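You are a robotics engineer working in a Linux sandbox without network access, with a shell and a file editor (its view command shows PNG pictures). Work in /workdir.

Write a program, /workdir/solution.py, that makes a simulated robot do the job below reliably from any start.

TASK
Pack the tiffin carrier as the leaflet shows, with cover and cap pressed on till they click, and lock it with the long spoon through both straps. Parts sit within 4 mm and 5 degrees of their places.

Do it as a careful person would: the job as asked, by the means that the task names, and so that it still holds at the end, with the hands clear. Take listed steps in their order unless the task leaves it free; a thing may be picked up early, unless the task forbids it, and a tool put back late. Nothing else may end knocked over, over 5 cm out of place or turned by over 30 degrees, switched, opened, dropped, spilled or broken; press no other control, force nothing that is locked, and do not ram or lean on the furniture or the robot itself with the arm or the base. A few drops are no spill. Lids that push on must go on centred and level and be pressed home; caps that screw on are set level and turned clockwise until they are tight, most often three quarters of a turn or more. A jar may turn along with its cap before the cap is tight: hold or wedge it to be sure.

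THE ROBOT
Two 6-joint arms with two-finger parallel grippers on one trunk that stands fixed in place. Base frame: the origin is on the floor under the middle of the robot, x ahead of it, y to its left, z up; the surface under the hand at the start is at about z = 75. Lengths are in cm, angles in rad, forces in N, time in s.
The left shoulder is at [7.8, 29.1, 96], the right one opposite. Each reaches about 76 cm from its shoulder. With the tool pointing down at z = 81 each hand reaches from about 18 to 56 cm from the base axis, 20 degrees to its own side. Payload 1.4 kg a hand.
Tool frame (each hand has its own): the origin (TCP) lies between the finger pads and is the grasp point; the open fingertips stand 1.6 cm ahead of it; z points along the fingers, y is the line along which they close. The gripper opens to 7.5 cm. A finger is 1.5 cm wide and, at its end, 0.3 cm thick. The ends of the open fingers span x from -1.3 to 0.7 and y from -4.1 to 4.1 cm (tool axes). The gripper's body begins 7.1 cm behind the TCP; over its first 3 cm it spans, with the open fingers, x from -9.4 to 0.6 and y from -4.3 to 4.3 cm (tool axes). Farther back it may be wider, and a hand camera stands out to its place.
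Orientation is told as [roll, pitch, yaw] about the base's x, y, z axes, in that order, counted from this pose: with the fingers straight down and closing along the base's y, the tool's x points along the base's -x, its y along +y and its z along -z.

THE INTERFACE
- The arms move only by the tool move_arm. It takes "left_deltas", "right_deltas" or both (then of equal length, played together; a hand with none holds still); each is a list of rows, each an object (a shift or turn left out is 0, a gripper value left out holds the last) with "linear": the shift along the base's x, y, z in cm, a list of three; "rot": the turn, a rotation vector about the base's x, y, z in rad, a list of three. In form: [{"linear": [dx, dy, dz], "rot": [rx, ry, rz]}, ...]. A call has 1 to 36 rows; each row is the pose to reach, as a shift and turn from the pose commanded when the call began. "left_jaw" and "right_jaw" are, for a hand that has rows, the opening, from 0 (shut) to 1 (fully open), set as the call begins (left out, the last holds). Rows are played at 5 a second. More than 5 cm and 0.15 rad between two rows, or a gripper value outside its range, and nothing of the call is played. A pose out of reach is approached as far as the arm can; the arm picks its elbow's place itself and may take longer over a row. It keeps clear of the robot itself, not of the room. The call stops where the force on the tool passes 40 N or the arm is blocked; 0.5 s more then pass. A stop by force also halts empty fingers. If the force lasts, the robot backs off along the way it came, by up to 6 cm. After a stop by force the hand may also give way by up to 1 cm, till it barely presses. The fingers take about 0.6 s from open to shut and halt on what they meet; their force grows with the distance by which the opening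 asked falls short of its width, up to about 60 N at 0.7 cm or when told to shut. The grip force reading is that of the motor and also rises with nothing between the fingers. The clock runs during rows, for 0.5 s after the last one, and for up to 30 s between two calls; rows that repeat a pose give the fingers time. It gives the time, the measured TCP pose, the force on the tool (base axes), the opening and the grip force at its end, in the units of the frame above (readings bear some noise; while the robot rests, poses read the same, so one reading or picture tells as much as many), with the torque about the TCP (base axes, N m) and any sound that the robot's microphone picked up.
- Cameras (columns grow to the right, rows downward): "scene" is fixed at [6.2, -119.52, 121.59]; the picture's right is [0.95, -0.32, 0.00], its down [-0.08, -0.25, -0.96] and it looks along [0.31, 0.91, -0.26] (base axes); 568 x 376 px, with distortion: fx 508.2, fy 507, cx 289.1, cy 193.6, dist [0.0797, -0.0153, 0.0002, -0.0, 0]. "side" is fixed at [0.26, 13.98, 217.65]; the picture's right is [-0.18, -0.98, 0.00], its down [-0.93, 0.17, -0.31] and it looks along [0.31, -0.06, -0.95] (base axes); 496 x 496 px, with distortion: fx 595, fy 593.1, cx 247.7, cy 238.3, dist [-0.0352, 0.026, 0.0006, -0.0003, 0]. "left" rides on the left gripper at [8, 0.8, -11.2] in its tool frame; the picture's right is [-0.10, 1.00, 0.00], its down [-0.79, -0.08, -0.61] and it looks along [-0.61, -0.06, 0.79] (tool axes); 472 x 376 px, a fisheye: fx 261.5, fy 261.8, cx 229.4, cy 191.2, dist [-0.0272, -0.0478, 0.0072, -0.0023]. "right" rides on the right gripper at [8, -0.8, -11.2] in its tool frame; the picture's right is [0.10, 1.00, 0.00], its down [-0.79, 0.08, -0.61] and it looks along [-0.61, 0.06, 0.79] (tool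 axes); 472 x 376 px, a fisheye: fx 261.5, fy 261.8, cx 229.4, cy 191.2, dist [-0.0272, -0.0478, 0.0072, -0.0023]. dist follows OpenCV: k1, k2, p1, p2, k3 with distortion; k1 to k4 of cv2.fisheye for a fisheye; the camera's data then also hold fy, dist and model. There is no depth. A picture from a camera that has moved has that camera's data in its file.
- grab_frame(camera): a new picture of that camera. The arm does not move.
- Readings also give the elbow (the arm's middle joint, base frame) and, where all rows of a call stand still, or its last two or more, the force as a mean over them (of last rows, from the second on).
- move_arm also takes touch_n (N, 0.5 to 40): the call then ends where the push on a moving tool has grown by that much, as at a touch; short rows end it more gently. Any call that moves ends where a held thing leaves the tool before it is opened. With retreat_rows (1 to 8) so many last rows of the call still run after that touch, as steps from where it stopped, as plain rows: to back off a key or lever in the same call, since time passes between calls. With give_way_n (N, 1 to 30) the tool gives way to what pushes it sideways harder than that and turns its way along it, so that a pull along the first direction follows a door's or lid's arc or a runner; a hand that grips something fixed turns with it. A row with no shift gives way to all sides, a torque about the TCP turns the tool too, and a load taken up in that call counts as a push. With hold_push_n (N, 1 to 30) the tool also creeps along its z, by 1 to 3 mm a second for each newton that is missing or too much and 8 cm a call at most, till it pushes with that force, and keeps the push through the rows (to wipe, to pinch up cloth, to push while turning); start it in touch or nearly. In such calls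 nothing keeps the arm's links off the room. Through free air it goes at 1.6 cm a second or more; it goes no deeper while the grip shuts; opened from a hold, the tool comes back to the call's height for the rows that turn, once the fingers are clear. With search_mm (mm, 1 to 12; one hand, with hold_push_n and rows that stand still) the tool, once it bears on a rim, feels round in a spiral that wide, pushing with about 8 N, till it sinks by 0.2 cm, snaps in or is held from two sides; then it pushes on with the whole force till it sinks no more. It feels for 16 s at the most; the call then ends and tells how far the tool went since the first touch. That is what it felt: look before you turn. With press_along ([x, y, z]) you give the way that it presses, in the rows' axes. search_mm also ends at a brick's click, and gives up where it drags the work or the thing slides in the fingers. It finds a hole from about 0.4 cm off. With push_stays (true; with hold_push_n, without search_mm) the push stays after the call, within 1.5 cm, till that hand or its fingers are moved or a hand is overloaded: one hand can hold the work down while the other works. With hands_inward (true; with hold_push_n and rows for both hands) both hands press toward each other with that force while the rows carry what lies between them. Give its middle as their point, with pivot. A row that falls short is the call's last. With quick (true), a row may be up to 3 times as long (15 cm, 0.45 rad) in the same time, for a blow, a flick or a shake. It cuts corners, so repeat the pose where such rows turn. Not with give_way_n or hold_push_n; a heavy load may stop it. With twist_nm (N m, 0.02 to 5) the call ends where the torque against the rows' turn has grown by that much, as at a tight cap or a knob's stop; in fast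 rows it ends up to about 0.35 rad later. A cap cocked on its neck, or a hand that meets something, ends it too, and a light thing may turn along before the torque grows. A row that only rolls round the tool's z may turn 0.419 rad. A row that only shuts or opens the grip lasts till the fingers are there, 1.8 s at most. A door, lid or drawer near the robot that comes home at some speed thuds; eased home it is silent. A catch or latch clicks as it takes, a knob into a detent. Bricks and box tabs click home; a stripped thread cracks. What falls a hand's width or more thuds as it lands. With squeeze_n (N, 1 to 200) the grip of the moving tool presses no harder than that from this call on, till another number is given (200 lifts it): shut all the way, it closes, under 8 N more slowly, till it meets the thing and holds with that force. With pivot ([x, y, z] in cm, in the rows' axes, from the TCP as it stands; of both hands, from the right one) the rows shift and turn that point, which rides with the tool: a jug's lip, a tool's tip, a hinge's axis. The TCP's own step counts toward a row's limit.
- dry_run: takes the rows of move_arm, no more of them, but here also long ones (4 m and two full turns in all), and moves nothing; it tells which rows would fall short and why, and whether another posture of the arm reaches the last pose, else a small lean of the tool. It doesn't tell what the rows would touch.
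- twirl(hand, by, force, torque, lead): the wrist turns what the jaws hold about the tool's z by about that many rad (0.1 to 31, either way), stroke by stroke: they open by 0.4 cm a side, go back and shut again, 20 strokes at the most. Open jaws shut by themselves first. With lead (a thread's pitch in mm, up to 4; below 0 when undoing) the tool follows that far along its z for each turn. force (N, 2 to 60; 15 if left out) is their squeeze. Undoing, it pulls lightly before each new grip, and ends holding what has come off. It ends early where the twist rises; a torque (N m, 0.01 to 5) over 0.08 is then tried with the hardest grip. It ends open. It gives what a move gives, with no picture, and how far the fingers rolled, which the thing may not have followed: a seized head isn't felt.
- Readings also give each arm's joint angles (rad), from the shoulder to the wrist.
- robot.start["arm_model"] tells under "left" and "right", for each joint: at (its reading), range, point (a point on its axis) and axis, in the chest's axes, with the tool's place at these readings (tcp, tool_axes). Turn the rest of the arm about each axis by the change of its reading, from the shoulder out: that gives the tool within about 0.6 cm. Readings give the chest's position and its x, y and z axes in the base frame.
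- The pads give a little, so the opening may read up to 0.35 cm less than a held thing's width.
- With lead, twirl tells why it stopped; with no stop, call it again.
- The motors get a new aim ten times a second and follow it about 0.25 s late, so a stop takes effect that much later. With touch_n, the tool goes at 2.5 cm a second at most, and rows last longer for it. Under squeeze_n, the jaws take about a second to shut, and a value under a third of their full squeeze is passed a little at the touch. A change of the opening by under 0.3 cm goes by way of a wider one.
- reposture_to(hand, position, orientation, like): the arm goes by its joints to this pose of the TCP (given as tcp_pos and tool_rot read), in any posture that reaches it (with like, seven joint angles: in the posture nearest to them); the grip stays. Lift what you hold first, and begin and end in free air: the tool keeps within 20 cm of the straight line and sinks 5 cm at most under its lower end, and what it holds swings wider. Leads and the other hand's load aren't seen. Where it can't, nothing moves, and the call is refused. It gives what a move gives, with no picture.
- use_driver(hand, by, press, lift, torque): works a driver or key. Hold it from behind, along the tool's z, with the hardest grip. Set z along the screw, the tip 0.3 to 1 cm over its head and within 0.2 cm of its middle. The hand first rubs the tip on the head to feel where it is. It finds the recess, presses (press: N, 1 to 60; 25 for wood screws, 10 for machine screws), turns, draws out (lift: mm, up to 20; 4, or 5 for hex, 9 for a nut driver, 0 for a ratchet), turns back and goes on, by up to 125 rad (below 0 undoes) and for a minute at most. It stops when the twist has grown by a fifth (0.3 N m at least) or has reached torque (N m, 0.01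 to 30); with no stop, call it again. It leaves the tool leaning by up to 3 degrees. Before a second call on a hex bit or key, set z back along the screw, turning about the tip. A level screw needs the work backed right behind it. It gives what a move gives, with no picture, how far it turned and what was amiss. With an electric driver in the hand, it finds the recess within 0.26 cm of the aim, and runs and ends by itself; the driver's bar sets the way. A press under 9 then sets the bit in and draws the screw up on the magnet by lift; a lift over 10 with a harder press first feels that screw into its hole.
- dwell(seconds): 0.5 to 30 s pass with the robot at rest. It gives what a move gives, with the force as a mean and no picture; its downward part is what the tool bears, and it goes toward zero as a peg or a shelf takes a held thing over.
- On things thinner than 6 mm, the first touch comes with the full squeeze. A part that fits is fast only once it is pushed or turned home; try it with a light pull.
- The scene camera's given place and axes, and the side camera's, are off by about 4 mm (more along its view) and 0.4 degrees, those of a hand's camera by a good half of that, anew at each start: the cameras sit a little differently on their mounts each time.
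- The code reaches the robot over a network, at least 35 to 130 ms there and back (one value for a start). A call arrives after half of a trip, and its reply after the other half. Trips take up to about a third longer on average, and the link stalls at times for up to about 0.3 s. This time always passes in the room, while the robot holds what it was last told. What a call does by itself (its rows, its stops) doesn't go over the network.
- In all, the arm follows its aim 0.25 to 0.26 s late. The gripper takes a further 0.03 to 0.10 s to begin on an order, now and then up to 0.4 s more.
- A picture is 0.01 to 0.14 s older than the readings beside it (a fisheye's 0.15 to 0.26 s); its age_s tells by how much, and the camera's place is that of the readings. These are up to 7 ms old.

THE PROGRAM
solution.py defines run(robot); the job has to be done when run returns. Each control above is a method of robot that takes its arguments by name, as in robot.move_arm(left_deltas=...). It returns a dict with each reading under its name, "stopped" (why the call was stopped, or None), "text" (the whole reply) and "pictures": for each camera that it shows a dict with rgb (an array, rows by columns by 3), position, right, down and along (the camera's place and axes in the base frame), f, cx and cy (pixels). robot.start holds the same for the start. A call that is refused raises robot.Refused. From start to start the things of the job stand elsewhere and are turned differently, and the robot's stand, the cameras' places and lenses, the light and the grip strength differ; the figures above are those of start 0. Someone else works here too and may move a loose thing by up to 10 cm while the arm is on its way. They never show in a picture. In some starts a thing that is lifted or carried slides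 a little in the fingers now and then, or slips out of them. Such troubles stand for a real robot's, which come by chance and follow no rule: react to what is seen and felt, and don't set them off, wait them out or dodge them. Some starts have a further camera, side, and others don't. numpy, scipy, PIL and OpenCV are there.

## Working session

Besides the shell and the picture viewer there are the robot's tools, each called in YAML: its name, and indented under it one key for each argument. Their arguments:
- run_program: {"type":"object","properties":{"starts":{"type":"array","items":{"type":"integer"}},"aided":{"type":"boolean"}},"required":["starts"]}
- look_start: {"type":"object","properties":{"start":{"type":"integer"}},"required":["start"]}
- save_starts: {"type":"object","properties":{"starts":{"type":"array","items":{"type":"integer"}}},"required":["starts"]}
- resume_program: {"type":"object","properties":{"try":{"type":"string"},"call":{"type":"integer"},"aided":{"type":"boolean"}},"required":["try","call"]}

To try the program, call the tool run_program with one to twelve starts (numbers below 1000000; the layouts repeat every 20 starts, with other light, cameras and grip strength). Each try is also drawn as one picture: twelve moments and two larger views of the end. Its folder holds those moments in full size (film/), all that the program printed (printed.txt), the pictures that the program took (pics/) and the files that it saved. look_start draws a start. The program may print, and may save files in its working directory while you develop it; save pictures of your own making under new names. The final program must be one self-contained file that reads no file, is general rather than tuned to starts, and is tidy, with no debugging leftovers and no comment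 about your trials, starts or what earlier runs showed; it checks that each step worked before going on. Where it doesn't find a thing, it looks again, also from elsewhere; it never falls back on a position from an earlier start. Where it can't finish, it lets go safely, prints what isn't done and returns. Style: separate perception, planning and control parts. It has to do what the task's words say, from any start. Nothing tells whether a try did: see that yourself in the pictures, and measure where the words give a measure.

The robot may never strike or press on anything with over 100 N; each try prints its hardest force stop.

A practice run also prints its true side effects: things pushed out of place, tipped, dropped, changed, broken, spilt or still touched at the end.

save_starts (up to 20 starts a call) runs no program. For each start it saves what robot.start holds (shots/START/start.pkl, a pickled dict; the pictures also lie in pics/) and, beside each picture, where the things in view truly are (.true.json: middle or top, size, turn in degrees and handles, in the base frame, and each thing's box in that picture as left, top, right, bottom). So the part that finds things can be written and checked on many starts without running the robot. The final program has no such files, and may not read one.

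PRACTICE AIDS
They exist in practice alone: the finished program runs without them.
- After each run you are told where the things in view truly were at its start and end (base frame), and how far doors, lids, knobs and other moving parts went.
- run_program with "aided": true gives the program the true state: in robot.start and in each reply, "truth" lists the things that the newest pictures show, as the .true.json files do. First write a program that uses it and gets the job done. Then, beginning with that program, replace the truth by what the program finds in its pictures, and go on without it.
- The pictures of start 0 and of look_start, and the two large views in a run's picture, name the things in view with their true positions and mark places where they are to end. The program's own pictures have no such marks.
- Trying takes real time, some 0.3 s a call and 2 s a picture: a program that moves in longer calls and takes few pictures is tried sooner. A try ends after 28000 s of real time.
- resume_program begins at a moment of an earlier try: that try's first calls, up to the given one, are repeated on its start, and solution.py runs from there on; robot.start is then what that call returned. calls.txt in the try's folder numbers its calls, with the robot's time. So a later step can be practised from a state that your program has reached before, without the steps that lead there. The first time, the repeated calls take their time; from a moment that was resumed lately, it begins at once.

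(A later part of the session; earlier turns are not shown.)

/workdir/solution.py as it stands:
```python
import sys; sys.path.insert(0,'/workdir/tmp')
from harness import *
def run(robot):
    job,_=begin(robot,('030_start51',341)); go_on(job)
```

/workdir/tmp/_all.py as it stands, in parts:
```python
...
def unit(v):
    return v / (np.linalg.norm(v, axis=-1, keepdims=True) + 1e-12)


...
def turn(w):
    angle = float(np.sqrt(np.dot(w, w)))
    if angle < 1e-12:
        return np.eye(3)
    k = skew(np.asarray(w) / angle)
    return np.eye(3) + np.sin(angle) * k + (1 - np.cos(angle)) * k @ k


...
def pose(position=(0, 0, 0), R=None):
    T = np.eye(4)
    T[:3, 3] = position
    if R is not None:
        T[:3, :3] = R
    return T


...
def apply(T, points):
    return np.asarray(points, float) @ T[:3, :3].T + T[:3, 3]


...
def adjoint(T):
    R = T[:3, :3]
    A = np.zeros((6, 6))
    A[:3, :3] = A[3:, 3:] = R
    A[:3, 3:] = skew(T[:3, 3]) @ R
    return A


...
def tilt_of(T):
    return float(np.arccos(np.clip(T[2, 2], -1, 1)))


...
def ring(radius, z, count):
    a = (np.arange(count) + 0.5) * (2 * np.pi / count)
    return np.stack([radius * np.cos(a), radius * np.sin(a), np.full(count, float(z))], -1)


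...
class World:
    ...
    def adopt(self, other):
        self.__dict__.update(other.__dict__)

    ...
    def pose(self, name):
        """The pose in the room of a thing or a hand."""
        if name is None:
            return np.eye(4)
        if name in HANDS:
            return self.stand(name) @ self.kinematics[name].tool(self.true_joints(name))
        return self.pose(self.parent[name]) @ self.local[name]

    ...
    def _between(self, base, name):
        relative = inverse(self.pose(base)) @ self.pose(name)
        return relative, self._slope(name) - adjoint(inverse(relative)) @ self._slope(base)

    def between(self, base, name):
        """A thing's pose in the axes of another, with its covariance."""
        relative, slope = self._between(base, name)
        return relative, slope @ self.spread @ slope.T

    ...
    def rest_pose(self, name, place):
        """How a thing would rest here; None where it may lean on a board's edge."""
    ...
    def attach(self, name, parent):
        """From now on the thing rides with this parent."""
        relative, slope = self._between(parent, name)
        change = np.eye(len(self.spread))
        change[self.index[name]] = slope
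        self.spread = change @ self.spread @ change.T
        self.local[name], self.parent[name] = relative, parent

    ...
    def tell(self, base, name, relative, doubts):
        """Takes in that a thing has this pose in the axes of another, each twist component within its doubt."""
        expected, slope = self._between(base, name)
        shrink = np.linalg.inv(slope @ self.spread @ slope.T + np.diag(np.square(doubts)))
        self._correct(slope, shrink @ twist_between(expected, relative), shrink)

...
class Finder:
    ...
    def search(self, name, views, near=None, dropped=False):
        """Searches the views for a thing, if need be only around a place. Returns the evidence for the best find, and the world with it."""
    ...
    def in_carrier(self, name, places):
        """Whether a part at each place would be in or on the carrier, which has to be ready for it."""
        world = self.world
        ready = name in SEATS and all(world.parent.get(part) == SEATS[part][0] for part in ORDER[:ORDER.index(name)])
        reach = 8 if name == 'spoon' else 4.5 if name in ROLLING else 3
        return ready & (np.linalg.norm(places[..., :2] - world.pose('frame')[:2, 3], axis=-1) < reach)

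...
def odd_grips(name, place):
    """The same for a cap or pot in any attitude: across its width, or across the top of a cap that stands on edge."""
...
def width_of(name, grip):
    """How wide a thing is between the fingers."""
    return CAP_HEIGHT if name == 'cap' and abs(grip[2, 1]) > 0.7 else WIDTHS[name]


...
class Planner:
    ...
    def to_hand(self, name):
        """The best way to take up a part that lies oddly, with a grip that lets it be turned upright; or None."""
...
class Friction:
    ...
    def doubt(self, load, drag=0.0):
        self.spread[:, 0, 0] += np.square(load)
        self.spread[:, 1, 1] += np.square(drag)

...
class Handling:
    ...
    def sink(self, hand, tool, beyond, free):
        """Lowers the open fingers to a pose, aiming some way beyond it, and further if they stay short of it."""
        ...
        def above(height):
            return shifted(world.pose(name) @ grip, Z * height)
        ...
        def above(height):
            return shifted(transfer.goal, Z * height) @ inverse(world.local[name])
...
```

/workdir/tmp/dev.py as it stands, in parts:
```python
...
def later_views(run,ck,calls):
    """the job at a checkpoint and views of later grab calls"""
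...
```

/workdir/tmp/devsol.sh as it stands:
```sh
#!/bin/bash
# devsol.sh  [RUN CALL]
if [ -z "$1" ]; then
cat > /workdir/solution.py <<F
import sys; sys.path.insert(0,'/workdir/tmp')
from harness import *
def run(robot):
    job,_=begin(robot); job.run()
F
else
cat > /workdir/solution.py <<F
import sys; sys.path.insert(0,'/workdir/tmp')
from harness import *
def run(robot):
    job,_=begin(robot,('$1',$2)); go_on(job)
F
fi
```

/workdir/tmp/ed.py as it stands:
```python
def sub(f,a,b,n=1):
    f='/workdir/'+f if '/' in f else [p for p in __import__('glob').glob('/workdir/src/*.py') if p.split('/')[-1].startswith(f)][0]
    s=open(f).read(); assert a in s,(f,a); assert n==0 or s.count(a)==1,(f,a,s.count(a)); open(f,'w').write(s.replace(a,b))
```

resume_program:
  try: "030_start51"
  call: 341
  aided: true

```text
start 51: the program ran to its end; ended at 1065 s after 234 calls; force stops 0; side effects: none; picture: runs/032_start51/film.png
truly, at the start (base frame, cm): carrier frame middle [49.1, 0.7, 82.6], turned -84.0 degrees; dal tin middle [25.9, 7.6, 77.0], turned -51.0 degrees; rice tin middle [27.9, -14.5, 77.8], turned -84.0 degrees; bread tin middle [26.0, 42.7, 77.8], turned -140.0 degrees; pickle pot middle [31.3, 24.2, 77.1], turned 151.0 degrees; carrier lid middle [32.8, -31.4, 77.8], turned -92.0 degrees; locking spoon middle [44.8, -21.8, 76.9], turned -92.0 degrees; dal cover middle [41.7, 16.3, 76.5], turned 171.0 degrees; pot cap middle [44.5, 48.4, 75.9], turned -156.0 degrees; first tiffin board middle [35.0, 30.4, 75.4], turned -89.0 degrees; second tiffin board middle [38.8, -23.6, 76.0], turned -92.0 degrees; tumbler middle [53.0, 19.5, 79.6], turned -90.0 degrees; teaspoon middle [49.5, 33.0, 75.7], turned -84.0 degrees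; leaflet middle [67.1, -21.6, 88.3], turned -91.0 degrees; mug middle [66.5, 17.5, 79.7], turned 110.0 degrees; toothpick holder middle [27.8, -46.1, 76.4], turned -46.0 degrees
truly, at the end (base frame, cm): carrier frame middle [39.6, -0.2, 82.6], turned -68.0 degrees; dal tin middle [39.6, -0.1, 77.4], turned -68.0 degrees; rice tin middle [39.6, -0.2, 81.4], turned -67.0 degrees; bread tin middle [39.6, -0.1, 85.4], turned 112.0 degrees; pickle pot middle [39.5, -0.2, 85.1], turned -145.0 degrees; carrier lid middle [39.7, -0.3, 89.4], turned -68.0 degrees; locking spoon middle [40.1, -1.6, 88.3], turned -68.0 degrees; dal cover middle [39.6, -0.1, 78.4], turned -77.0 degrees; pot cap middle [39.5, -0.2, 86.2], turned 155.0 degrees; holder cap middle [25.4, -48.4, 76.4], turned -49.0 degrees; toothpick holder middle [27.8, -46.1, 76.4], turned -46.0 degrees; curry plate middle [29.6, -61.7, 76.4], turned -50.0 degrees; first tiffin board middle [35.0, 30.4, 75.4], turned -89.0 degrees; jug lid middle [48.2, -70.2, 97.0], turned 28.0 degrees; water jug middle [46.0, -71.4, 85.9], turned 28.0 degrees; second tiffin board middle [38.8, -23.6, 76.0], turned -92.0 degrees
Taking it up again: no way to go on was found
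Taking it up again: no way to go on was found
The carrier is packed and locked.
```

```bash
cd /workdir; grep -v "^      \| dry " runs/032_start51/calls.log | cut -c1-190 | head -110
```

```text
[ck 341]
342 repo l 0 {'hand': 'left', 'position': [49.37, 34.29, 86.76], 'orientation': [0.057, -0.021, 1.187], 'like': [-0.168, 0.838, 0.0, 1.086, 1.257, 1.618, 1.021]} [49.37, 34.3, 86.75] [0.0, -
343 move l 4 {'left_jaw': 0.0} [49.37, 34.29, 86.75] [0.4, 0.0, -0.4] 0.0  
344 move l 4 {'left_jaw': 0.2} [49.37, 34.28, 86.75] [-0.2, -0.2, 0.0] 1.51  
345 move r 4 {'right_jaw': 0.2} [23.62, -47.55, 103.95] [0.4, 0.3, 0.1] 1.49  
347 move l 22  [46.49, 33.15, 88.24] [0.3, 1.2, 0.2] 1.51  
348 look l  board2 0.94/45/1
350 move l 18  [48.47, 33.97, 88.74] [-1.2, -0.4, -0.2] 1.51  
351 look l  board1 0.97/77/0 board2 0.95/52/3 dal 0.76/135/0 rice 0.88/124/2 bread 0.83/169/3 pot 0.93/44/0 frame 0.92/225/2 spoon 0.89/59/1
   search cap 1.64 (array([49.84, 43.02, 75.42]), array([ 0.05, -0.06, -1.  ]))
351 look l  cap 0.91/94/2 board1 0.97/77/1 board2 0.95/52/3 dal 0.76/136/0 rice 0.88/124/2 bread 0.83/169/2 pot 0.94/44/0 frame 0.92/225/2 spoon 0.89/59/1
== locate cap True [49.84 42.97 75.45] [ 0.05 -0.07 -1.  ]
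!! TROUBLE no way to go on was found
[ck 351]
352 move l 4 {'left_jaw': 0.20133333333333334} [48.49, 33.95, 88.74] [-1.0, 0.5, 0.4] 1.51  
353 move r 4 {'right_jaw': 0.2} [23.62, -47.55, 103.96] [0.1, -0.4, 0.0] 1.49  
355 move l 20  [46.96, 41.07, 88.21] [-0.5, -1.0, 0.2] 1.51  
356 look l  board2 0.91/33/0
358 move l 17  [46.85, 43.49, 88.42] [-1.2, -0.3, -0.5] 1.51  
359 look l  board1 0.96/43/0 board2 0.95/55/1 dal 0.78/133/0 rice 0.73/113/1 bread 0.80/136/2 frame 0.92/220/0
   search cap 1.55 (array([49.93, 42.96, 75.39]), array([ 0.08, -0.07, -0.99]))
359 look l  cap 0.85/96/2 board1 0.96/43/0 board2 0.96/55/2 dal 0.78/133/0 rice 0.75/113/1 bread 0.79/135/2 frame 0.91/220/0
== locate cap True [49.9  42.91 75.43] [ 0.08 -0.08 -0.99]
!! TROUBLE no way to go on was found
[ck 359]
360 move l 4 {'left_jaw': 0.20133333333333334} [46.87, 43.52, 88.43] [-0.8, 0.0, -0.6] 1.51  
361 move r 4 {'right_jaw': 0.2} [23.62, -47.55, 103.96] [-0.3, 0.2, -0.1] 1.49  
363 move l 17  [47.16, 40.81, 88.05] [1.0, -0.4, 0.0] 1.51  
364 look l  board2 0.92/33/0
366 move l 17  [46.87, 43.53, 88.34] [-1.2, -1.1, -0.5] 1.51  
367 look l  board1 0.96/43/0 board2 0.96/55/1 dal 0.81/132/0 rice 0.79/113/1 bread 0.82/136/1 frame 0.90/219/0
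   search cap 1.58 (array([49.69, 42.97, 75.76]), array([ 0.05, -0.04, -1.  ]))
367 look l  cap 0.91/97/0 board1 0.96/43/0 board2 0.96/55/1 dal 0.80/132/0 rice 0.79/113/1 bread 0.82/136/1 frame 0.90/219/0
== locate cap True [49.69 42.96 75.78] [ 0.05 -0.04 -1.  ]
== pick cap left 8.1 ('odd', 2.0, 4.2, array([ 0.36, -0.43, -0.83]))
369 move l 26 {'left_jaw': 0.8266666666666667} [40.32, 40.79, 86.38] [-2.3, -0.2, 0.1] 6.18  
370 move l 26 {'left_jaw': 0.8266666666666667} [49.37, 43.51, 82.72] [0.9, 1.2, -0.4] 6.18  
371 look l  cap 0.91/92/3 board2 0.94/50/2
372 move l 9  [49.3, 43.51, 78.01] [0.0, 0.5, 0.1] 6.18  
373 look l  cap 0.90/92/2 board2 0.88/30/0
374 move l 6  [49.11, 43.68, 77.61] [0.7, 0.6, 0.4] 6.18  
375 move l 6  [49.34, 43.67, 77.68] [0.3, -0.9, 0.0] 6.18  
376 move l 7  [49.43, 43.36, 77.87] [-0.7, -0.6, 0.2] 6.18  
377 move l 7  [49.64, 43.67, 77.28] [-0.6, 0.0, -0.2] 6.18  
378 move l 6  [49.62, 43.68, 77.2] [0.4, -0.3, 2.6] 6.18  
379 move l 6  [49.62, 43.7, 77.21] [0.4, 0.2, 3.1] 6.18  
   sunk [ 0.25 -0.3  -0.09  0.01  0.01  0.01]
380 move l 4 {'left_jaw': 0.0} [49.52, 43.63, 77.03] [-0.8, -1.6, 2.9] 4.05  
381 move l 9  [49.53, 43.77, 79.31] [0.4, 0.5, -0.7] 4.05  
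382 look l  cap 0.90/75/1 board2 0.85/30/1
   held [-0.13 -0.19 -0.15 -0.   -0.07 -0.02]
[ck 382]
== down cap [41.57 40.16 78.01] tilt 1.73 cost 10.0
384 move l 31  [40.96, 40.25, 82.35] [1.5, 0.6, -0.1] 4.05  
385 move l 31  [40.78, 40.33, 81.6] [1.0, 0.2, -0.6] 4.05  
386 move l 31  [41.17, 40.17, 79.78] [-1.5, -1.1, 0.1] 4.05  
387 look l  cap 0.93/75/1 board1 0.85/29/0 board2 0.93/48/2 lid 0.90/108/0 dal 0.69/119/0 rice 0.82/83/1 bread 0.70/51/1 frame 0.87/87/0
388 move l 17  [40.79, 39.88, 78.54] [-0.7, 0.0, 0.6] 4.05  
389 move l 8  [40.91, 39.98, 78.32] [-2.9, -0.4, 4.2] 4.05  
390 move l 24 {'squeeze_n': 4} [39.62, 41.62, 78.09] [1.8, 0.1, 1.3] 4.13  
391 move l 4 {'squeeze_n': 200, 'left_jaw': 0.6839999999999999} [39.4, 41.73, 78.01] [-0.1, 0.1, -0.1] 5.13  
392 move l 16  [37.85, 42.63, 79.85] [0.7, -0.3, -0.6] 5.13  
393 move l 13  [37.9, 42.32, 85.89] [-1.0, 0.1, 0.1] 5.13  
[ck 393]
395 move l 18  [37.92, 41.21, 85.68] [-0.4, -0.3, -0.4] 5.13  
396 move l 18  [40.27, 40.37, 88.75] [-1.3, -0.3, -0.5] 5.13  
397 look l  board2 0.96/53/1
399 move l 15  [39.54, 40.41, 88.88] [-0.1, 0.5, 0.1] 5.13  
400 look l  board1 0.88/49/0 board2 0.94/76/2 lid 0.94/155/0 dal 0.76/128/0 rice 0.84/122/0 bread 0.78/176/0 frame 0.92/183/1
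   search cap 1.40 (array([40.31, 41.87, 75.79]), array([0., 0., 1.]))
400 look l  cap 0.97/70/0 board1 0.88/49/0 board2 0.94/76/2 lid 0.94/155/0 dal 0.77/128/0 rice 0.84/122/0 bread 0.78/176/0 frame 0.91/183/1
== locate cap True [40.31 41.85 75.8 ] [-0.  0.  1.]
== pick cap left 1.2 final
402 move l 13 {'left_jaw': 0.8266666666666667} [40.05, 41.78, 83.54] [-0.1, -1.2, 0.1] 6.24  
403 look l  cap 0.95/75/0 board2 0.96/88/2
404 move l 9  [39.89, 41.81, 79.19] [0.0, 0.4, -0.2] 6.24  
405 look l  cap 0.92/74/0 board2 0.96/67/3
406 move l 6  [39.91, 41.76, 78.26] [0.6, 0.8, 0.3] 6.24  
407 move l 7  [39.91, 41.53, 77.43] [0.2, -0.2, 1.4] 6.24  
   sunk [ 0.03 -0.07  0.13  0.   -0.   -0.01]
408 move l 4 {'left_jaw': 0.0} [39.95, 41.52, 77.34] [0.2, 0.9, 1.5] 4.08  
409 move l 10  [40.08, 41.44, 79.91] [-0.3, 0.6, -0.3] 4.08  
410 look l  cap 0.95/54/0 board2 0.95/71/3
   held [-0.04  0.06  0.28  0.01  0.   -0.01]
[ck 410]
412 move l 26  [41.73, 26.17, 81.56] [1.4, -0.4, -0.5] 4.08  
413 move l 26  [44.45, 12.43, 86.61] [-0.8, -0.2, -0.2] 4.08  
414 move l 26  [39.53, 0.44, 90.65] [0.0, -1.1, 0.3] 4.08  
415 look l  cap 0.87/54/0 bread 0.91/164/2 frame 0.88/184/1 pot 0.94/60/0 board1 0.95/35/1 board2 0.97/56/0 dal 0.62/111/1 rice 0.72/95/0 spoon 0.95/66/0
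416 move l 12  [39.57, 0.32, 88.68] [-0.2, 0.1, 0.1] 4.08  
417 look l  cap 0.84/54/0 bread 0.90/175/1 frame 0.90/191/1 pot 0.79/38/2 board1 0.95/37/0 board2 0.96/54/1 dal 0.65/108/0 rice 0.74/94/0 spoon 0.93/72/0
418 move l 6  [39.43, 0.6, 88.23] [0.7, -0.4, 0.3] 4.08  
419 move l 6  [39.58, 0.42, 88.14] [-1.4, 0.1, 0.4] 4.08  
420 move l 6  [39.41, 0.51, 88.16] [0.6, 1.0, 0.3] 4.08  
421 move l 6  [39.54, 0.5, 88.27] [0.0, 0.0, 0.3] 4.08  
422 look l  cap 0.94/54/0 bread 0.90/173/1 frame 0.89/190/1 pot 0.79/29/2 board1 0.94/36/0 board2 0.96/54/1 dal 0.66/108/0 rice 0.78/93/1 spoon 0.92/71/0
423 move l 12  [39.4, 0.34, 87.87] [-0.1, -0.5, 6.2] 4.08  
424 look l  cap 0.95/53/0 bread 0.91/165/1 frame 0.93/177/1 board1 0.95/36/1 board2 0.96/54/0 dal 0.62/111/0 rice 0.80/91/0 spoon 0.93/74/0
425 move l 8  [39.71, 0.82, 88.23] [-0.7, 1.1, -0.5] 4.08  
426 look l  cap 0.87/53/0 bread 0.91/174/1 frame 0.88/195/1 pot 0.79/35/2 board1 0.95/35/0 board2 0.96/54/1 dal 0.63/108/1 rice 0.73/97/1 spoon 0.92/67/0
427 move l 6  [39.65, 0.69, 88.71] [-0.9, 0.3, -0.1] 4.08  
428 move l 6  [39.78, 0.6, 88.73] [-0.3, 0.4, 0.0] 4.08  
429 move l 6  [39.7, 0.56, 88.48] [-0.7, 0.7, 0.8] 4.08  
430 move l 6  [39.72, 0.69, 88.27] [-0.4, -0.4, 0.5] 4.08  
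431 look l  cap 0.90/54/0 bread 0.92/176/0 frame 0.92/193/1 pot 0.76/35/3 board1 0.94/34/0 board2 0.96/54/1 dal 0.63/108/0 rice 0.76/93/0 spoon 0.93/69/0
432 move l 6  [39.53, 0.73, 88.31] [0.8, -0.1, -0.4] 4.08  
433 move l 6  [39.71, 0.74, 88.44] [-1.1, 0.9, 0.7] 4.08  
434 look l  cap 0.93/53/0 bread 0.91/176/0 frame 0.93/197/1 pot 0.78/37/1 board1 0.95/36/0 board2 0.96/54/0 dal 0.62/110/0 rice 0.76/93/0 spoon 0.92/67/0
435 move l 14  [39.62, 0.56, 87.89] [0.2, -0.7, 6.1] 4.08  
436 look l  cap 0.95/53/0 bread 0.91/172/0 frame 0.89/187/1 pot 0.65/20/1 board1 0.94/34/1 board2 0.96/53/1 dal 0.63/110/0 rice 0.76/93/0 spoon 0.92/69/0
```

```bash
cd /workdir; ls -d runs/028*; grep -v "^      \| dry " runs/028_start25/calls.log | cut -c1-170 | sed -n 1,48p
```

```text
runs/028_start25
[ck 310]
311 repo l 0 {'hand': 'left', 'position': [36.49, -2.14, 91.64], 'orientation': [0.023, -0.773, -1.298], 'like': [0.714, 0.253, 0.0, 1.934, 0.262, 1.196, -0.438]} [36.47,
312 move l 4 {'left_jaw': 0.0} [36.47, -2.14, 91.67] [0.5, -0.2, 0.0] 0.0  
313 move l 4 {'left_jaw': 0.2} [36.46, -2.14, 91.67] [0.2, -0.5, 0.3] 1.5  
314 move l 9  [36.45, -2.04, 94.13] [-0.4, 0.3, -0.3] 1.5  
315 move r 4 {'right_jaw': 0.2} [23.93, -45.81, 103.75] [-0.7, -0.1, -1.3] 1.53  
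317 move l 27  [24.54, 46.24, 103.4] [0.9, 0.2, -0.9] 1.5  
319 move r 24  [34.45, -4.53, 94.65] [-0.7, -0.9, -0.4] 1.53  
320 look r  board1 0.95/42/3 board2 0.96/62/2 dal 0.36/93/1 rice 0.86/120/2 bread 0.85/193/2 pot 0.92/85/2 frame 0.92/177/2 spoon 0.91/76/1
322 move r 17  [34.44, -1.82, 95.02] [-0.1, 0.0, -1.0] 1.53  
323 look r  board1 0.96/85/1 board2 0.96/77/2 lid 0.88/196/3 dal 0.37/82/1 rice 0.82/107/4 bread 0.84/209/2 pot 0.90/85/2 frame 0.87/168/1 spoon 0.89/105/4
== find cap True (array([37.31, -6.12, 86.07]), array([ 0.13, -0.95, -0.28]))
323 look r  cap 0.78/94/0 board1 0.96/84/1 board2 0.96/77/1 lid 0.87/196/2 dal 0.33/80/0 rice 0.81/106/2 bread 0.85/200/1 pot 0.90/85/1 frame 0.87/167/0 spoon 0.89/105/4
== pick cap left 9.2 ('odd', 1.4, 4.2, array([ 0.1 , -0.67, -0.73]))
325 move r 31  [24.12, -45.55, 103.15] [0.5, -0.7, -0.4] 1.53  
327 move l 27 {'left_jaw': 0.7466666666666666} [37.01, -5.45, 93.8] [-0.8, 0.1, -0.6] 5.58  
328 look l  cap 0.76/60/0 board1 0.94/64/2 lid 0.93/139/2 bread 0.84/119/9 pot 0.94/63/1 frame 0.96/108/3 spoon 0.97/101/1
329 move l 8  [36.95, -5.44, 91.26] [-0.1, -0.4, 0.9] 5.58  
330 look l  cap 0.66/40/0 board1 0.97/59/2 lid 0.83/44/1 bread 0.90/163/6 pot 0.94/40/1 frame 0.90/107/3 spoon 0.96/101/1
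331 move l 10  [36.9, -5.51, 88.85] [-0.5, 0.1, 1.7] 5.58  
332 move l 9  [37.03, -5.76, 88.79] [-1.5, 3.9, 8.4] 5.54  
333 move l 4 {'left_jaw': 0.0} [37.23, -5.84, 87.96] [-0.1, -0.5, 2.0] 0.0  
!! TROUBLE the fingers missed the cap
[ck 333]
334 move l 4 {'left_jaw': 0.2} [37.03, -5.91, 87.88] [-0.8, 0.4, -0.6] 1.5  
335 move l 16  [37.34, -5.6, 94.42] [-0.4, -0.7, -0.3] 1.5  
336 move r 4 {'right_jaw': 0.20400000000000001} [23.98, -45.41, 103.15] [0.0, 0.4, -0.1] 1.53  
338 move l 27  [24.73, 46.41, 103.34] [-0.1, 0.0, -0.2] 1.5  
340 move r 28  [34.5, -5.33, 94.91] [-1.1, -0.7, -0.3] 1.53  
341 look r  board1 0.96/85/1 board2 0.98/90/1 lid 0.91/125/1 dal 0.32/105/8 rice 0.74/125/22 bread 0.74/181/52 pot 0.60/84/3 frame 0.80/165/7 spoon 0.82/131/0
343 move r 25  [32.49, -12.24, 92.58] [0.3, 0.0, 0.1] 1.53  
344 look r  board1 0.95/36/1 board2 0.96/53/1 dal 0.69/120/13 rice 0.82/121/13 bread 0.77/161/27 pot 0.85/52/6 frame 0.81/204/2 spoon 0.90/54/3
== find cap True (array([36.81, -6.23, 86.19]), array([-0.07, -0.88, -0.48]))
344 look r  cap 0.69/29/1 board1 0.95/36/1 board2 0.96/53/1 dal 0.70/120/10 rice 0.82/122/6 bread 0.82/158/19 pot 0.91/48/4 frame 0.82/205/2 spoon 0.90/54/3
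== pick cap left 7.9 ('odd', 2.0, 0.95, array([ 0.29,  0.06, -0.96]))
346 move r 26  [23.99, -45.42, 102.97] [-0.6, 1.0, -1.7] 1.53  
348 move l 25 {'left_jaw': 0.39333333333333337} [35.96, 17.05, 97.03] [-0.8, 0.3, 0.2] 2.89  
349 move l 25 {'left_jaw': 0.39333333333333337} [36.45, -8.07, 95.48] [-2.1, 2.7, -0.8] 2.89  
350 look l  cap 0.87/87/5 board1 0.90/48/5 board2 0.95/49/3 lid 0.93/208/5 rice 0.59/22/4 bread 0.68/139/31 pot 0.95/82/26 frame 0.84/93/7 spoon 0.97/75/3
351 move l 12  [36.28, -8.46, 90.67] [0.3, 0.1, 0.2] 2.89  
352 look l  cap 0.78/59/1 board1 0.95/41/2 board2 0.92/37/1 lid 0.91/190/3 dal 0.54/23/2 rice 0.35/22/4 bread 0.64/133/24 pot 0.96/83/22 frame 0.90/93/3 spoon 0.94/31/0
353 move l 6  [36.26, -8.38, 90.33] [-1.8, -0.2, -0.6] 2.89  
354 move l 6  [36.08, -8.52, 89.58] [0.0, -0.7, -0.2] 2.89  
355 move l 9  [36.12, -8.45, 88.64] [-0.6, -0.2, 0.6] 2.89  
356 move l 4 {'left_jaw': 0.0} [36.23, -8.27, 88.66] [-0.8, 1.1, 1.6] 1.05  
357 move l 19  [36.3, -7.99, 93.55] [0.1, 0.2, -2.1] 1.05  
358 look l  cap 0.51/65/9 board1 0.95/44/1 board2 0.90/43/1 lid 0.95/207/1 rice 0.12/25/1 bread 0.21/134/1 pot 0.22/77/1 frame 0.46/92/5 spoon 0.96/55/1
!! TROUBLE the cap is not seen in the hand
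```

```bash
cd /workdir/tmp; cat pv.py | head -20; S=2 C=3 python pv.py 028_start25:320:236,170,130 028_start25:323:236,170,130 028_start25:330:236,170,130 028_start25:350:236,190,130 028_start25:352:236,190,130 028_start25:358:236,190,130; ls -la a.jpg
```

```text
"""pv.py RUN:call[:cx,cy,r] ... raw pictures of any grab call"""
from dev import *
ims=[]; size=int(os.environ.get('S',520))
for a in sys.argv[1:]:
    run,n,*c=a.split(':'); f=pic_path(run,int(n))
    im=cv2.imread(f)[::-1,::-1,::-1]
    if c: x,y,r=map(int,c[0].split(',')); im=im[max(y-r,0):y+r,max(x-r,0):x+r]
    s=size/max(im.shape[:2]); ims.append(label(cv2.resize(im,None,fx=s,fy=s,interpolation=cv2.INTER_CUBIC),a))
grid(ims,min(len(ims),int(os.environ.get('C',3))))
-rw-r--r-- 1 agent agent 673 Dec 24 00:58 a.jpg
```

```bash
cd /workdir/tmp; S=420 C=3 python pv.py 028_start25:320:236,170,130 028_start25:323:236,170,130 028_start25:330:236,170,130 028_start25:350:236,190,130 028_start25:352:236,190,130 028_start25:358:236,190,130; ls -la a.jpg
```

```text
-rw-r--r-- 1 agent agent 186429 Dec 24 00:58 a.jpg
```

View /workdir/tmp/a.jpg

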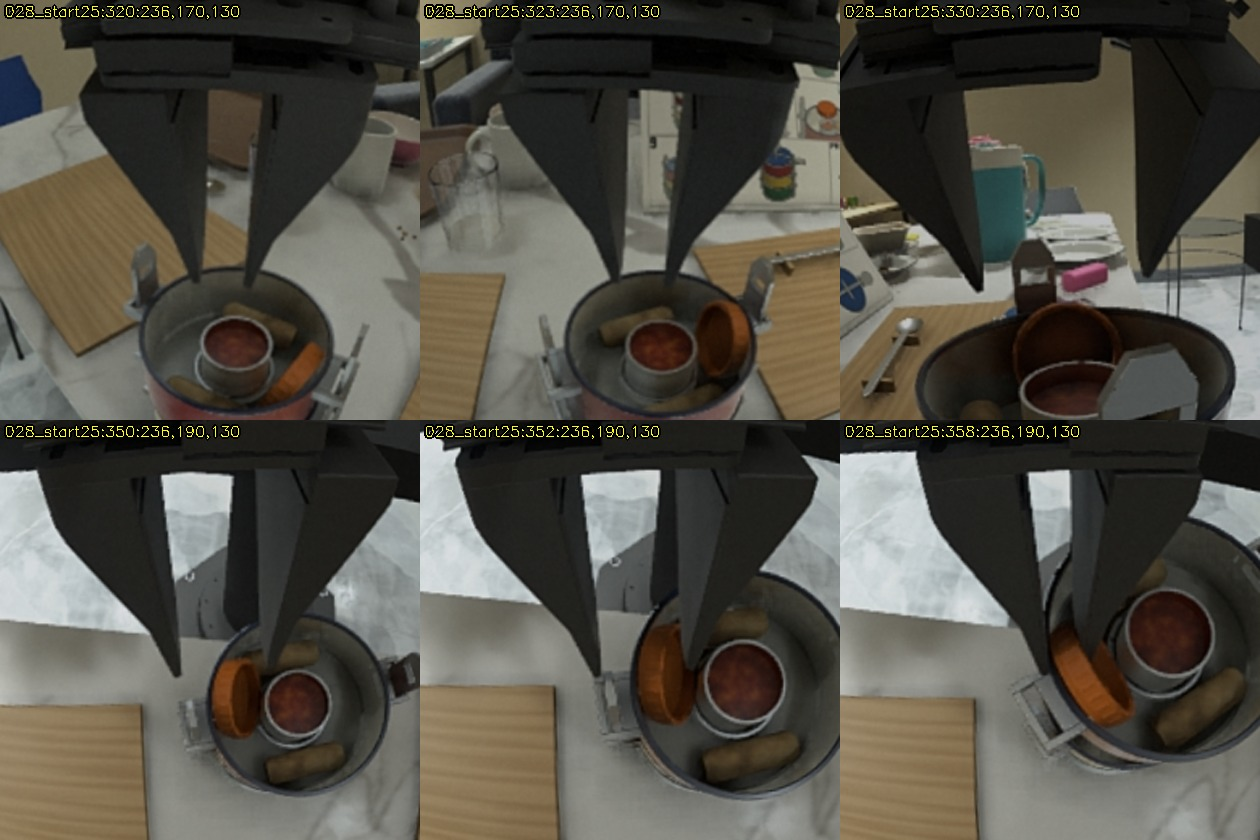

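```bash
cd /workdir/tmp; export OMP_NUM_THREADS=1 OPENBLAS_NUM_THREADS=1; cat > e.py <<'E'
from ed import sub
sub('f_','''        """Takes in that a thing rests on the table or a board, unless it plainly does not."""
        place, spread = self.between(None, name)
        rest = self.rest_pose(name, place)
        if rest is not None and abs(rest[2, 3] - place[2, 3]) < 0.1 + 3 * np.sqrt(spread[2, 2]) and tilt_of(place) < 0.15:
            self.tell(None, name, rest, (9, 9, 0.03, 0.003, 0.003, 9))
''','''        """Takes in that a thing rests on the table or a board, a cap or pot perhaps on its side or head, unless it plainly does not."""
        place, spread = self.between(None, name)
        rest, quarters = self.rest_pose(name, place), round(2 * tilt_of(place) / np.pi) * (name in ROLLING)
        if rest is None:
            return
        askew = quarters * np.pi / 2 - tilt_of(place)
        if quarters:
            tipped = turn(askew * unit(np.cross(Z, place[:3, 2]))) @ place[:3, :3]
            rest = pose(rest[:3, 3] + Z * (RADII[name], HEIGHTS[name])[quarters - 1], tipped)
        up = rest[2, :3]
        if -1.5 < place[2, 3] - rest[2, 3] < 0.1 + 3 * np.sqrt(up @ spread[:3, :3] @ up) and abs(askew) < (0.25 if quarters else 0.15):
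            self.tell(None, name, rest, (9, 9, 0.03, 0.003, 0.003, 9), rest[:3, :3].T)
''')
sub('f_','''    def tell(self, base, name, relative, doubts):
        """Takes in that a thing has this pose in the axes of another, each twist component within its doubt."""
        expected, slope = self._between(base, name)
        shrink = np.linalg.inv(slope @ self.spread @ slope.T + np.diag(np.square(doubts)))
''','''    def tell(self, base, name, relative, doubts, axes=np.eye(3)):
        """Takes in that a thing has this pose in the axes of another, with a doubt for its shift along and its turn about each of some axes."""
        expected, slope = self._between(base, name)
        noise = adjoint(pose(0 * Z, axes)) * doubts
        shrink = np.linalg.inv(slope @ self.spread @ slope.T + noise @ noise.T)
''')
sub('h_','''SPOON_RESTS = ''','''TIN_MOUTH = np.vstack([ring(4.5, z, 110) for z in (2.2, 3.1)] + [ring(radius, TIN_HEIGHT, 110) for radius in np.arange(4.5, 6.1, 0.25)])
SPOON_RESTS = ''')
sub('i_','''        grips, costs = odd_grips(name, place)
''','''        if self.world.parent[name] is not None:
            points = np.vstack([points, apply(self.world.pose('bread'), TIN_MOUTH)])
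        grips, costs = odd_grips(name, place)
''')
E
python e.py; cat > q6.py <<'E'
from harness import *
for run,ck,calls,name in [('030_start51',341,(348,351),'cap'),('027_start25',310,(320,323),'cap'),('027_start30',378,(388,391),'cap'),('027_start30',400,(406,409),'cap'),('025_start24',194,(200,202,204),'pot')]:
    job,views=later_views(run,ck,calls); W=job.world; F=Finder(W); P=job.planner; P.failed=[]; P.barred=[]
    ev,found=F.search(name,views,W.pose(name)[:3,3],True); W.adopt(found)
    if F.in_carrier(name,W.pose(name)[:3,3]): W.attach(name,SEATS[name][0])
    T=W.pose(name); print(run,'%.2f'%ev,apply(T,Z*HEIGHTS[name]/2),T[:3,2],'tin',W.pose('bread')[:3,3])
    for k in range(3):
        t0=time.time(); t=P.to_hand(name)
        if t is None: print('    none'); break
        G=T@t.grip; print('    ',t.hand,'%.1f'%t.cost,t.spare,width_of(name,t.grip),G[:3,3],'z',G[:3,2],'x',G[:3,0],'%.1fs'%(time.time()-t0)); P.failed+=[t]*4
E
python q6.py
```

```text
   search cap 1.51 (array([50.55, 42.48, 75.68]), array([-0.,  0., -1.]))
030_start51 1.51 [50.55 42.48 75.21] [-0.  0. -1.] tin [39.83 -0.67 83.49]
     left 8.4 2.0 4.2 [49.79 43.29 76.82] z [ 0.39 -0.41 -0.83] x [ 0.57 -0.6   0.56] 0.5s
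     left 9.5 2.0 4.2 [49.11 42.53 76.75] z [ 0.68 -0.02 -0.73] x [-0.73  0.02 -0.68] 0.5s
     left 9.6 2.0 4.2 [50.32 42.92 76.85] z [ 0.21 -0.38 -0.9 ] x [ 0.43 -0.79  0.43] 0.5s
   search cap 1.06 (array([37.4 , -6.12, 85.94]), array([ 0.15, -0.95, -0.28]))
027_start25 1.06 [37.47 -6.57 85.81] [ 0.15 -0.95 -0.28] tin [36.86 -3.11 83.47]
     left 12.3 0.9 4.2 [37.16 -4.55 87.36] z [ 0.1  -0.67 -0.73] x [-0.11  0.72 -0.68] 0.7s
     left 14.7 0.9 4.2 [37.16 -4.55 87.36] z [ 0.1  -0.67 -0.73] x [-0.11  0.72 -0.68] 0.7s
     left 17.1 0.9 4.2 [37.16 -4.55 87.36] z [ 0.1  -0.67 -0.73] x [-0.11  0.72 -0.68] 0.7s
   search cap 0.80 (array([ 41.68, -14.94,  86.  ]), array([ 0.03, -0.4 ,  0.91]))
027_start30 0.80 [ 41.69 -15.13  86.43] [ 0.03 -0.4   0.91] tin [ 41.51 -13.23  83.46]
     left 2.0 1.4 4.2 [ 41.59 -13.7   87.98] z [ 0.05 -0.68 -0.73] x [-0.05  0.73 -0.68] 1.6s
     right 2.5 0.9 4.2 [ 41.7  -15.28  87.42] z [-0.01  0.15 -0.99] x [ 0.07 -0.99 -0.15] 1.8s
     right 4.1 0.9 4.2 [ 41.59 -14.85  87.71] z [ 0.  0. -1.] x [ 0.33 -0.94  0.  ] 1.5s
   search cap 1.00 (array([ 43.58, -13.45,  86.13]), array([ 0.65, -0.69, -0.32]))
027_start30 1.00 [ 43.89 -13.78  85.97] [ 0.65 -0.69 -0.32] tin [ 41.46 -13.49  83.45]
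     right 6.1 1.4 0.95 [ 43.95 -14.36  88.89] z [ 0.15  0.25 -0.96] x [-0.5  -0.81 -0.3 ] 0.7s
     right 6.8 1.4 0.95 [ 43.96 -14.14  88.89] z [ 0.26  0.14 -0.96] x [-0.84 -0.46 -0.3 ] 0.9s
     right 6.9 1.4 0.95 [ 44.02 -14.18  89.15] z [ 0.11  0.1  -0.99] x [-0.72 -0.68 -0.15] 0.8s
   search pot 1.20 (array([60.49, 15.44, 76.78]), array([-0.97, -0.25, -0.  ]))
025_start24 1.20 [59.25 15.12 76.78] [-0.97 -0.25 -0.  ] tin [39.09 -5.24 83.5 ]
     left 8.2 2.0 3.6 [58.11 14.82 77.73] z [ 0.66  0.17 -0.73] x [-0.71 -0.19 -0.68] 0.1s
     left 10.6 2.0 3.6 [58.11 14.82 77.73] z [ 0.66  0.17 -0.73] x [-0.71 -0.19 -0.68] 0.1s
     left 13.0 2.0 3.6 [58.11 14.82 77.73] z [ 0.66  0.17 -0.73] x [-0.71 -0.19 -0.68] 0.1s
```

```bash
cd /workdir/tmp; cat > e.py <<'E'
from ed import sub
sub('f_','''        up = rest[2, :3]
''','''        up = place[2, :3]
''')
sub('f_',"(9, 9, 0.03, 0.003, 0.003, 9), rest[:3, :3].T)","(9, 9, 0.03, 0.003, 0.003, 9), place[:3, :3].T)")
E
python e.py; ./devsol.sh 027_start25 310; python -c "import harness"
```

```text
(no output)
```

resume_program:
  try: "027_start25"
  call: 310
  aided: true

```text
start 25: the program ran to its end; ended at 1491 s after 410 calls; force stops 0; side effects: none; picture: runs/033_start25/film.png
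truly, at the start (base frame, cm): carrier frame middle [57.1, 0.1, 82.6], turned -109.0 degrees; dal tin middle [38.6, 18.0, 77.8], turned -92.0 degrees; rice tin middle [39.7, -0.6, 77.0], turned 18.0 degrees; bread tin middle [35.7, 35.9, 77.8], turned -46.0 degrees; pickle pot middle [49.2, 43.0, 76.8], turned -172.0 degrees; carrier lid middle [42.2, -38.0, 77.8], turned 33.0 degrees; locking spoon middle [55.4, -24.8, 76.9], turned -81.0 degrees; dal cover middle [50.8, 17.2, 76.5], turned -92.0 degrees; pot cap middle [58.3, 45.8, 75.5], turned -107.0 degrees; toothpick holder middle [37.8, -51.1, 76.4], turned -46.0 degrees; holder cap middle [35.4, -53.4, 76.4], turned -49.0 degrees; first tiffin board middle [44.5, 25.9, 75.4], turned -92.0 degrees; second tiffin board middle [49.8, -27.7, 76.0], turned -81.0 degrees; curry plate middle [39.6, -66.7, 76.4], turned -50.0 degrees; teaspoon middle [59.5, 28.0, 75.7], turned -84.0 degrees; tumbler middle [63.0, 14.5, 79.6], turned -90.0 degrees
truly, at the end (base frame, cm): carrier frame middle [37.1, -3.2, 82.6], turned -73.0 degrees; dal tin middle [37.1, -3.3, 77.4], turned -73.0 degrees; rice tin middle [37.0, -3.4, 81.4], turned 107.0 degrees; bread tin middle [37.2, -3.1, 85.4], turned -73.0 degrees; pickle pot middle [37.2, -3.1, 85.1], turned 129.0 degrees; carrier lid middle [37.1, -3.3, 89.4], turned 107.0 degrees; locking spoon middle [37.6, -4.7, 88.3], turned -73.0 degrees; dal cover middle [37.1, -3.3, 78.4], turned 14.0 degrees; pot cap middle [37.2, -3.1, 86.2], turned 75.0 degrees; holder cap middle [35.4, -53.4, 76.4], turned -49.0 degrees; toothpick holder middle [37.8, -51.1, 76.4], turned -46.0 degrees; curry plate middle [39.6, -66.7, 76.4], turned -50.0 degrees; first tiffin board middle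 [44.5, 25.9, 75.4], turned -92.0 degrees; second tiffin board middle [49.8, -27.7, 76.0], turned -81.0 degrees
Taking it up again: the fingers missed the cap
Taking it up again: the fingers missed the cap
Taking it up again: the fingers missed the cap
Taking it up again: the fingers missed the cap
Taking it up again: the fingers missed the cap
Taking it up again: the fingers missed the cap
Taking it up again: the fingers missed the cap
The carrier is packed and locked.
```

```bash
cd /workdir; grep "TROUBLE\|== \|sunk\|held \[\|'left_jaw': 0.0}\|'right_jaw': 0.0}" runs/033_start25/calls.log | cut -c1-170 | head -70
```

```text
312 move l 4 {'left_jaw': 0.0} [36.47, -2.14, 91.67] [0.5, -0.2, 0.0] 0.0  
== locate cap True [37.3  -6.12 86.03] [ 0.11 -0.94 -0.31]
== pick cap left 12.3 ('odd', 0.9, 4.2, array([ 0.08, -0.68, -0.73]))
   sunk [-0.04  0.05  0.07 -0.   -0.    0.  ]
336 move l 4 {'left_jaw': 0.0} [36.83, -5.23, 88.13] [0.0, 0.4, 0.7] 0.0  
!! TROUBLE the fingers missed the cap
== locate cap True [37.56 -5.97 86.07] [ 0.14 -0.96 -0.26]
== pick cap right 8.2 ('odd', 1.4, 0.95, array([ 0.29, -0.04, -0.96]))
   sunk [-0.02 -0.04  0.02 -0.01  0.   -0.  ]
368 move r 4 {'right_jaw': 0.0} [37.53, -6.58, 89.74] [0.0, 1.0, 1.2] 0.0  
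!! TROUBLE the fingers missed the cap
== locate cap True [37.59 -6.   86.06] [ 0.13 -0.95 -0.28]
== pick cap left 12.9 ('odd', 0.9, 4.2, array([ 0.1 , -0.67, -0.73]))
   sunk [-0.13 -0.09  0.06  0.    0.    0.01]
391 move l 4 {'left_jaw': 0.0} [37.08, -5.18, 88.23] [0.6, -0.3, 0.1] 0.0  
!! TROUBLE the fingers missed the cap
== locate cap True [37.61 -5.98 86.07] [ 0.15 -0.95 -0.29]
== pick cap left 12.3 ('odd', 0.9, 4.2, array([ 0.11, -0.67, -0.73]))
   sunk [ 0.26  0.08  0.17 -0.   -0.    0.  ]
417 move l 4 {'left_jaw': 0.0} [37.42, -4.99, 88.05] [0.4, -0.9, 1.0] 0.0  
!! TROUBLE the fingers missed the cap
== locate cap True [37.65 -5.94 86.05] [ 0.15 -0.94 -0.29]
== pick cap left 12.9 ('odd', 0.9, 4.2, array([ 0.11, -0.67, -0.73]))
   sunk [-0.05 -0.01  0.06  0.   -0.    0.  ]
446 move l 4 {'left_jaw': 0.0} [37.38, -4.87, 88.26] [0.5, 1.6, 0.1] 0.0  
!! TROUBLE the fingers missed the cap
== locate cap True [37.61 -5.96 86.07] [ 0.15 -0.95 -0.29]
== pick cap left 13.5 ('odd', 0.9, 4.2, array([ 0.11, -0.67, -0.73]))
   sunk [ 0.34 -0.14  0.04  0.    0.01 -0.  ]
472 move l 4 {'left_jaw': 0.0} [37.24, -5.13, 88.08] [0.1, -0.6, 2.3] 0.0  
!! TROUBLE the fingers missed the cap
== locate cap True [37.61 -5.98 86.05] [ 0.18 -0.94 -0.29]
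== pick cap left 15.2 ('odd', 0.9, 4.2, array([ 0.13, -0.67, -0.73]))
   sunk [ 0.26 -0.07  0.08  0.    0.    0.  ]
498 move l 4 {'left_jaw': 0.0} [37.17, -5.12, 88.13] [-0.2, -0.7, 0.3] 0.0  
!! TROUBLE the fingers missed the cap
== locate cap True [37.5  -5.97 86.11] [ 0.18 -0.93 -0.31]
== pick cap left 13.5 ('odd', 0.9, 4.2, array([ 0.13, -0.67, -0.73]))
   sunk [ 0.07 -0.01  0.1  -0.01 -0.    0.  ]
524 move l 4 {'left_jaw': 0.0} [37.07, -5.2, 87.69] [-0.6, 0.2, 0.5] 4.01  
   held [-0.08  0.05  0.03  0.02 -0.   -0.01]
== down cap [ 42.44 -21.17  78.03] tilt 1.75 cost 11.4
== locate cap True [ 40.42 -20.29  75.78] [0. 0. 1.]
== pick cap right 1.1 final
   sunk [ 0.08  0.11  0.18 -0.   -0.    0.  ]
556 move r 4 {'right_jaw': 0.0} [40.13, -20.36, 77.42] [-0.3, 0.1, 2.4] 4.05  
   held [-0.06  0.03  0.25 -0.01 -0.    0.  ]
== seated cap [-0.01  0.06  1.84] 0.021 [ 0.1  0.1 10.7]
== pick lid right 0.0 final
   sunk [ 0.11 -0.02  0.22 -0.   -0.    0.  ]
591 move r 4 {'right_jaw': 0.0} [42.13, -37.98, 79.37] [-0.7, 0.0, 2.6] 0.71  
   held [ 0.07 -0.06  0.23 -0.   -0.    0.  ]
== seated lid [-0.09  0.08 12.36] 0.003 [ 0.   -0.1  12.45]
== pick spoon right 1.7 final
   sunk [-0.01 -0.17  0.25  0.01 -0.01 -0.  ]
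624 move r 4 {'right_jaw': 0.0} [56.52, -31.58, 77.47] [1.0, -0.4, 4.0] 2.89  
   held [-0.18  0.06  0.22  0.   -0.02 -0.  ]
== seated spoon [-1.4   0.03 13.76] 0.007 [ 0.5  -1.5   1.95]
```

```bash
cd /workdir/tmp; cat > e.py <<'E'
from ed import sub
sub('o_',"""        self.sink(hand, above(0), 0.35 if name == 'spoon' else 0.1 * (name == 'cap'), free=not odd and name != 'spoon')
""","""        feeling = name == 'spoon' or (odd and width_of(name, grip) > CAP_HEIGHT)
        self.sink(hand, above(0), 0.4 if feeling else 0.1 * (name == 'cap'), free=not feeling)
""")
E
python e.py; ./devsol.sh; python -c "import harness"; mkdir -p src_034; cp ../src/*.py src_034/
```

```text
(no output)
```

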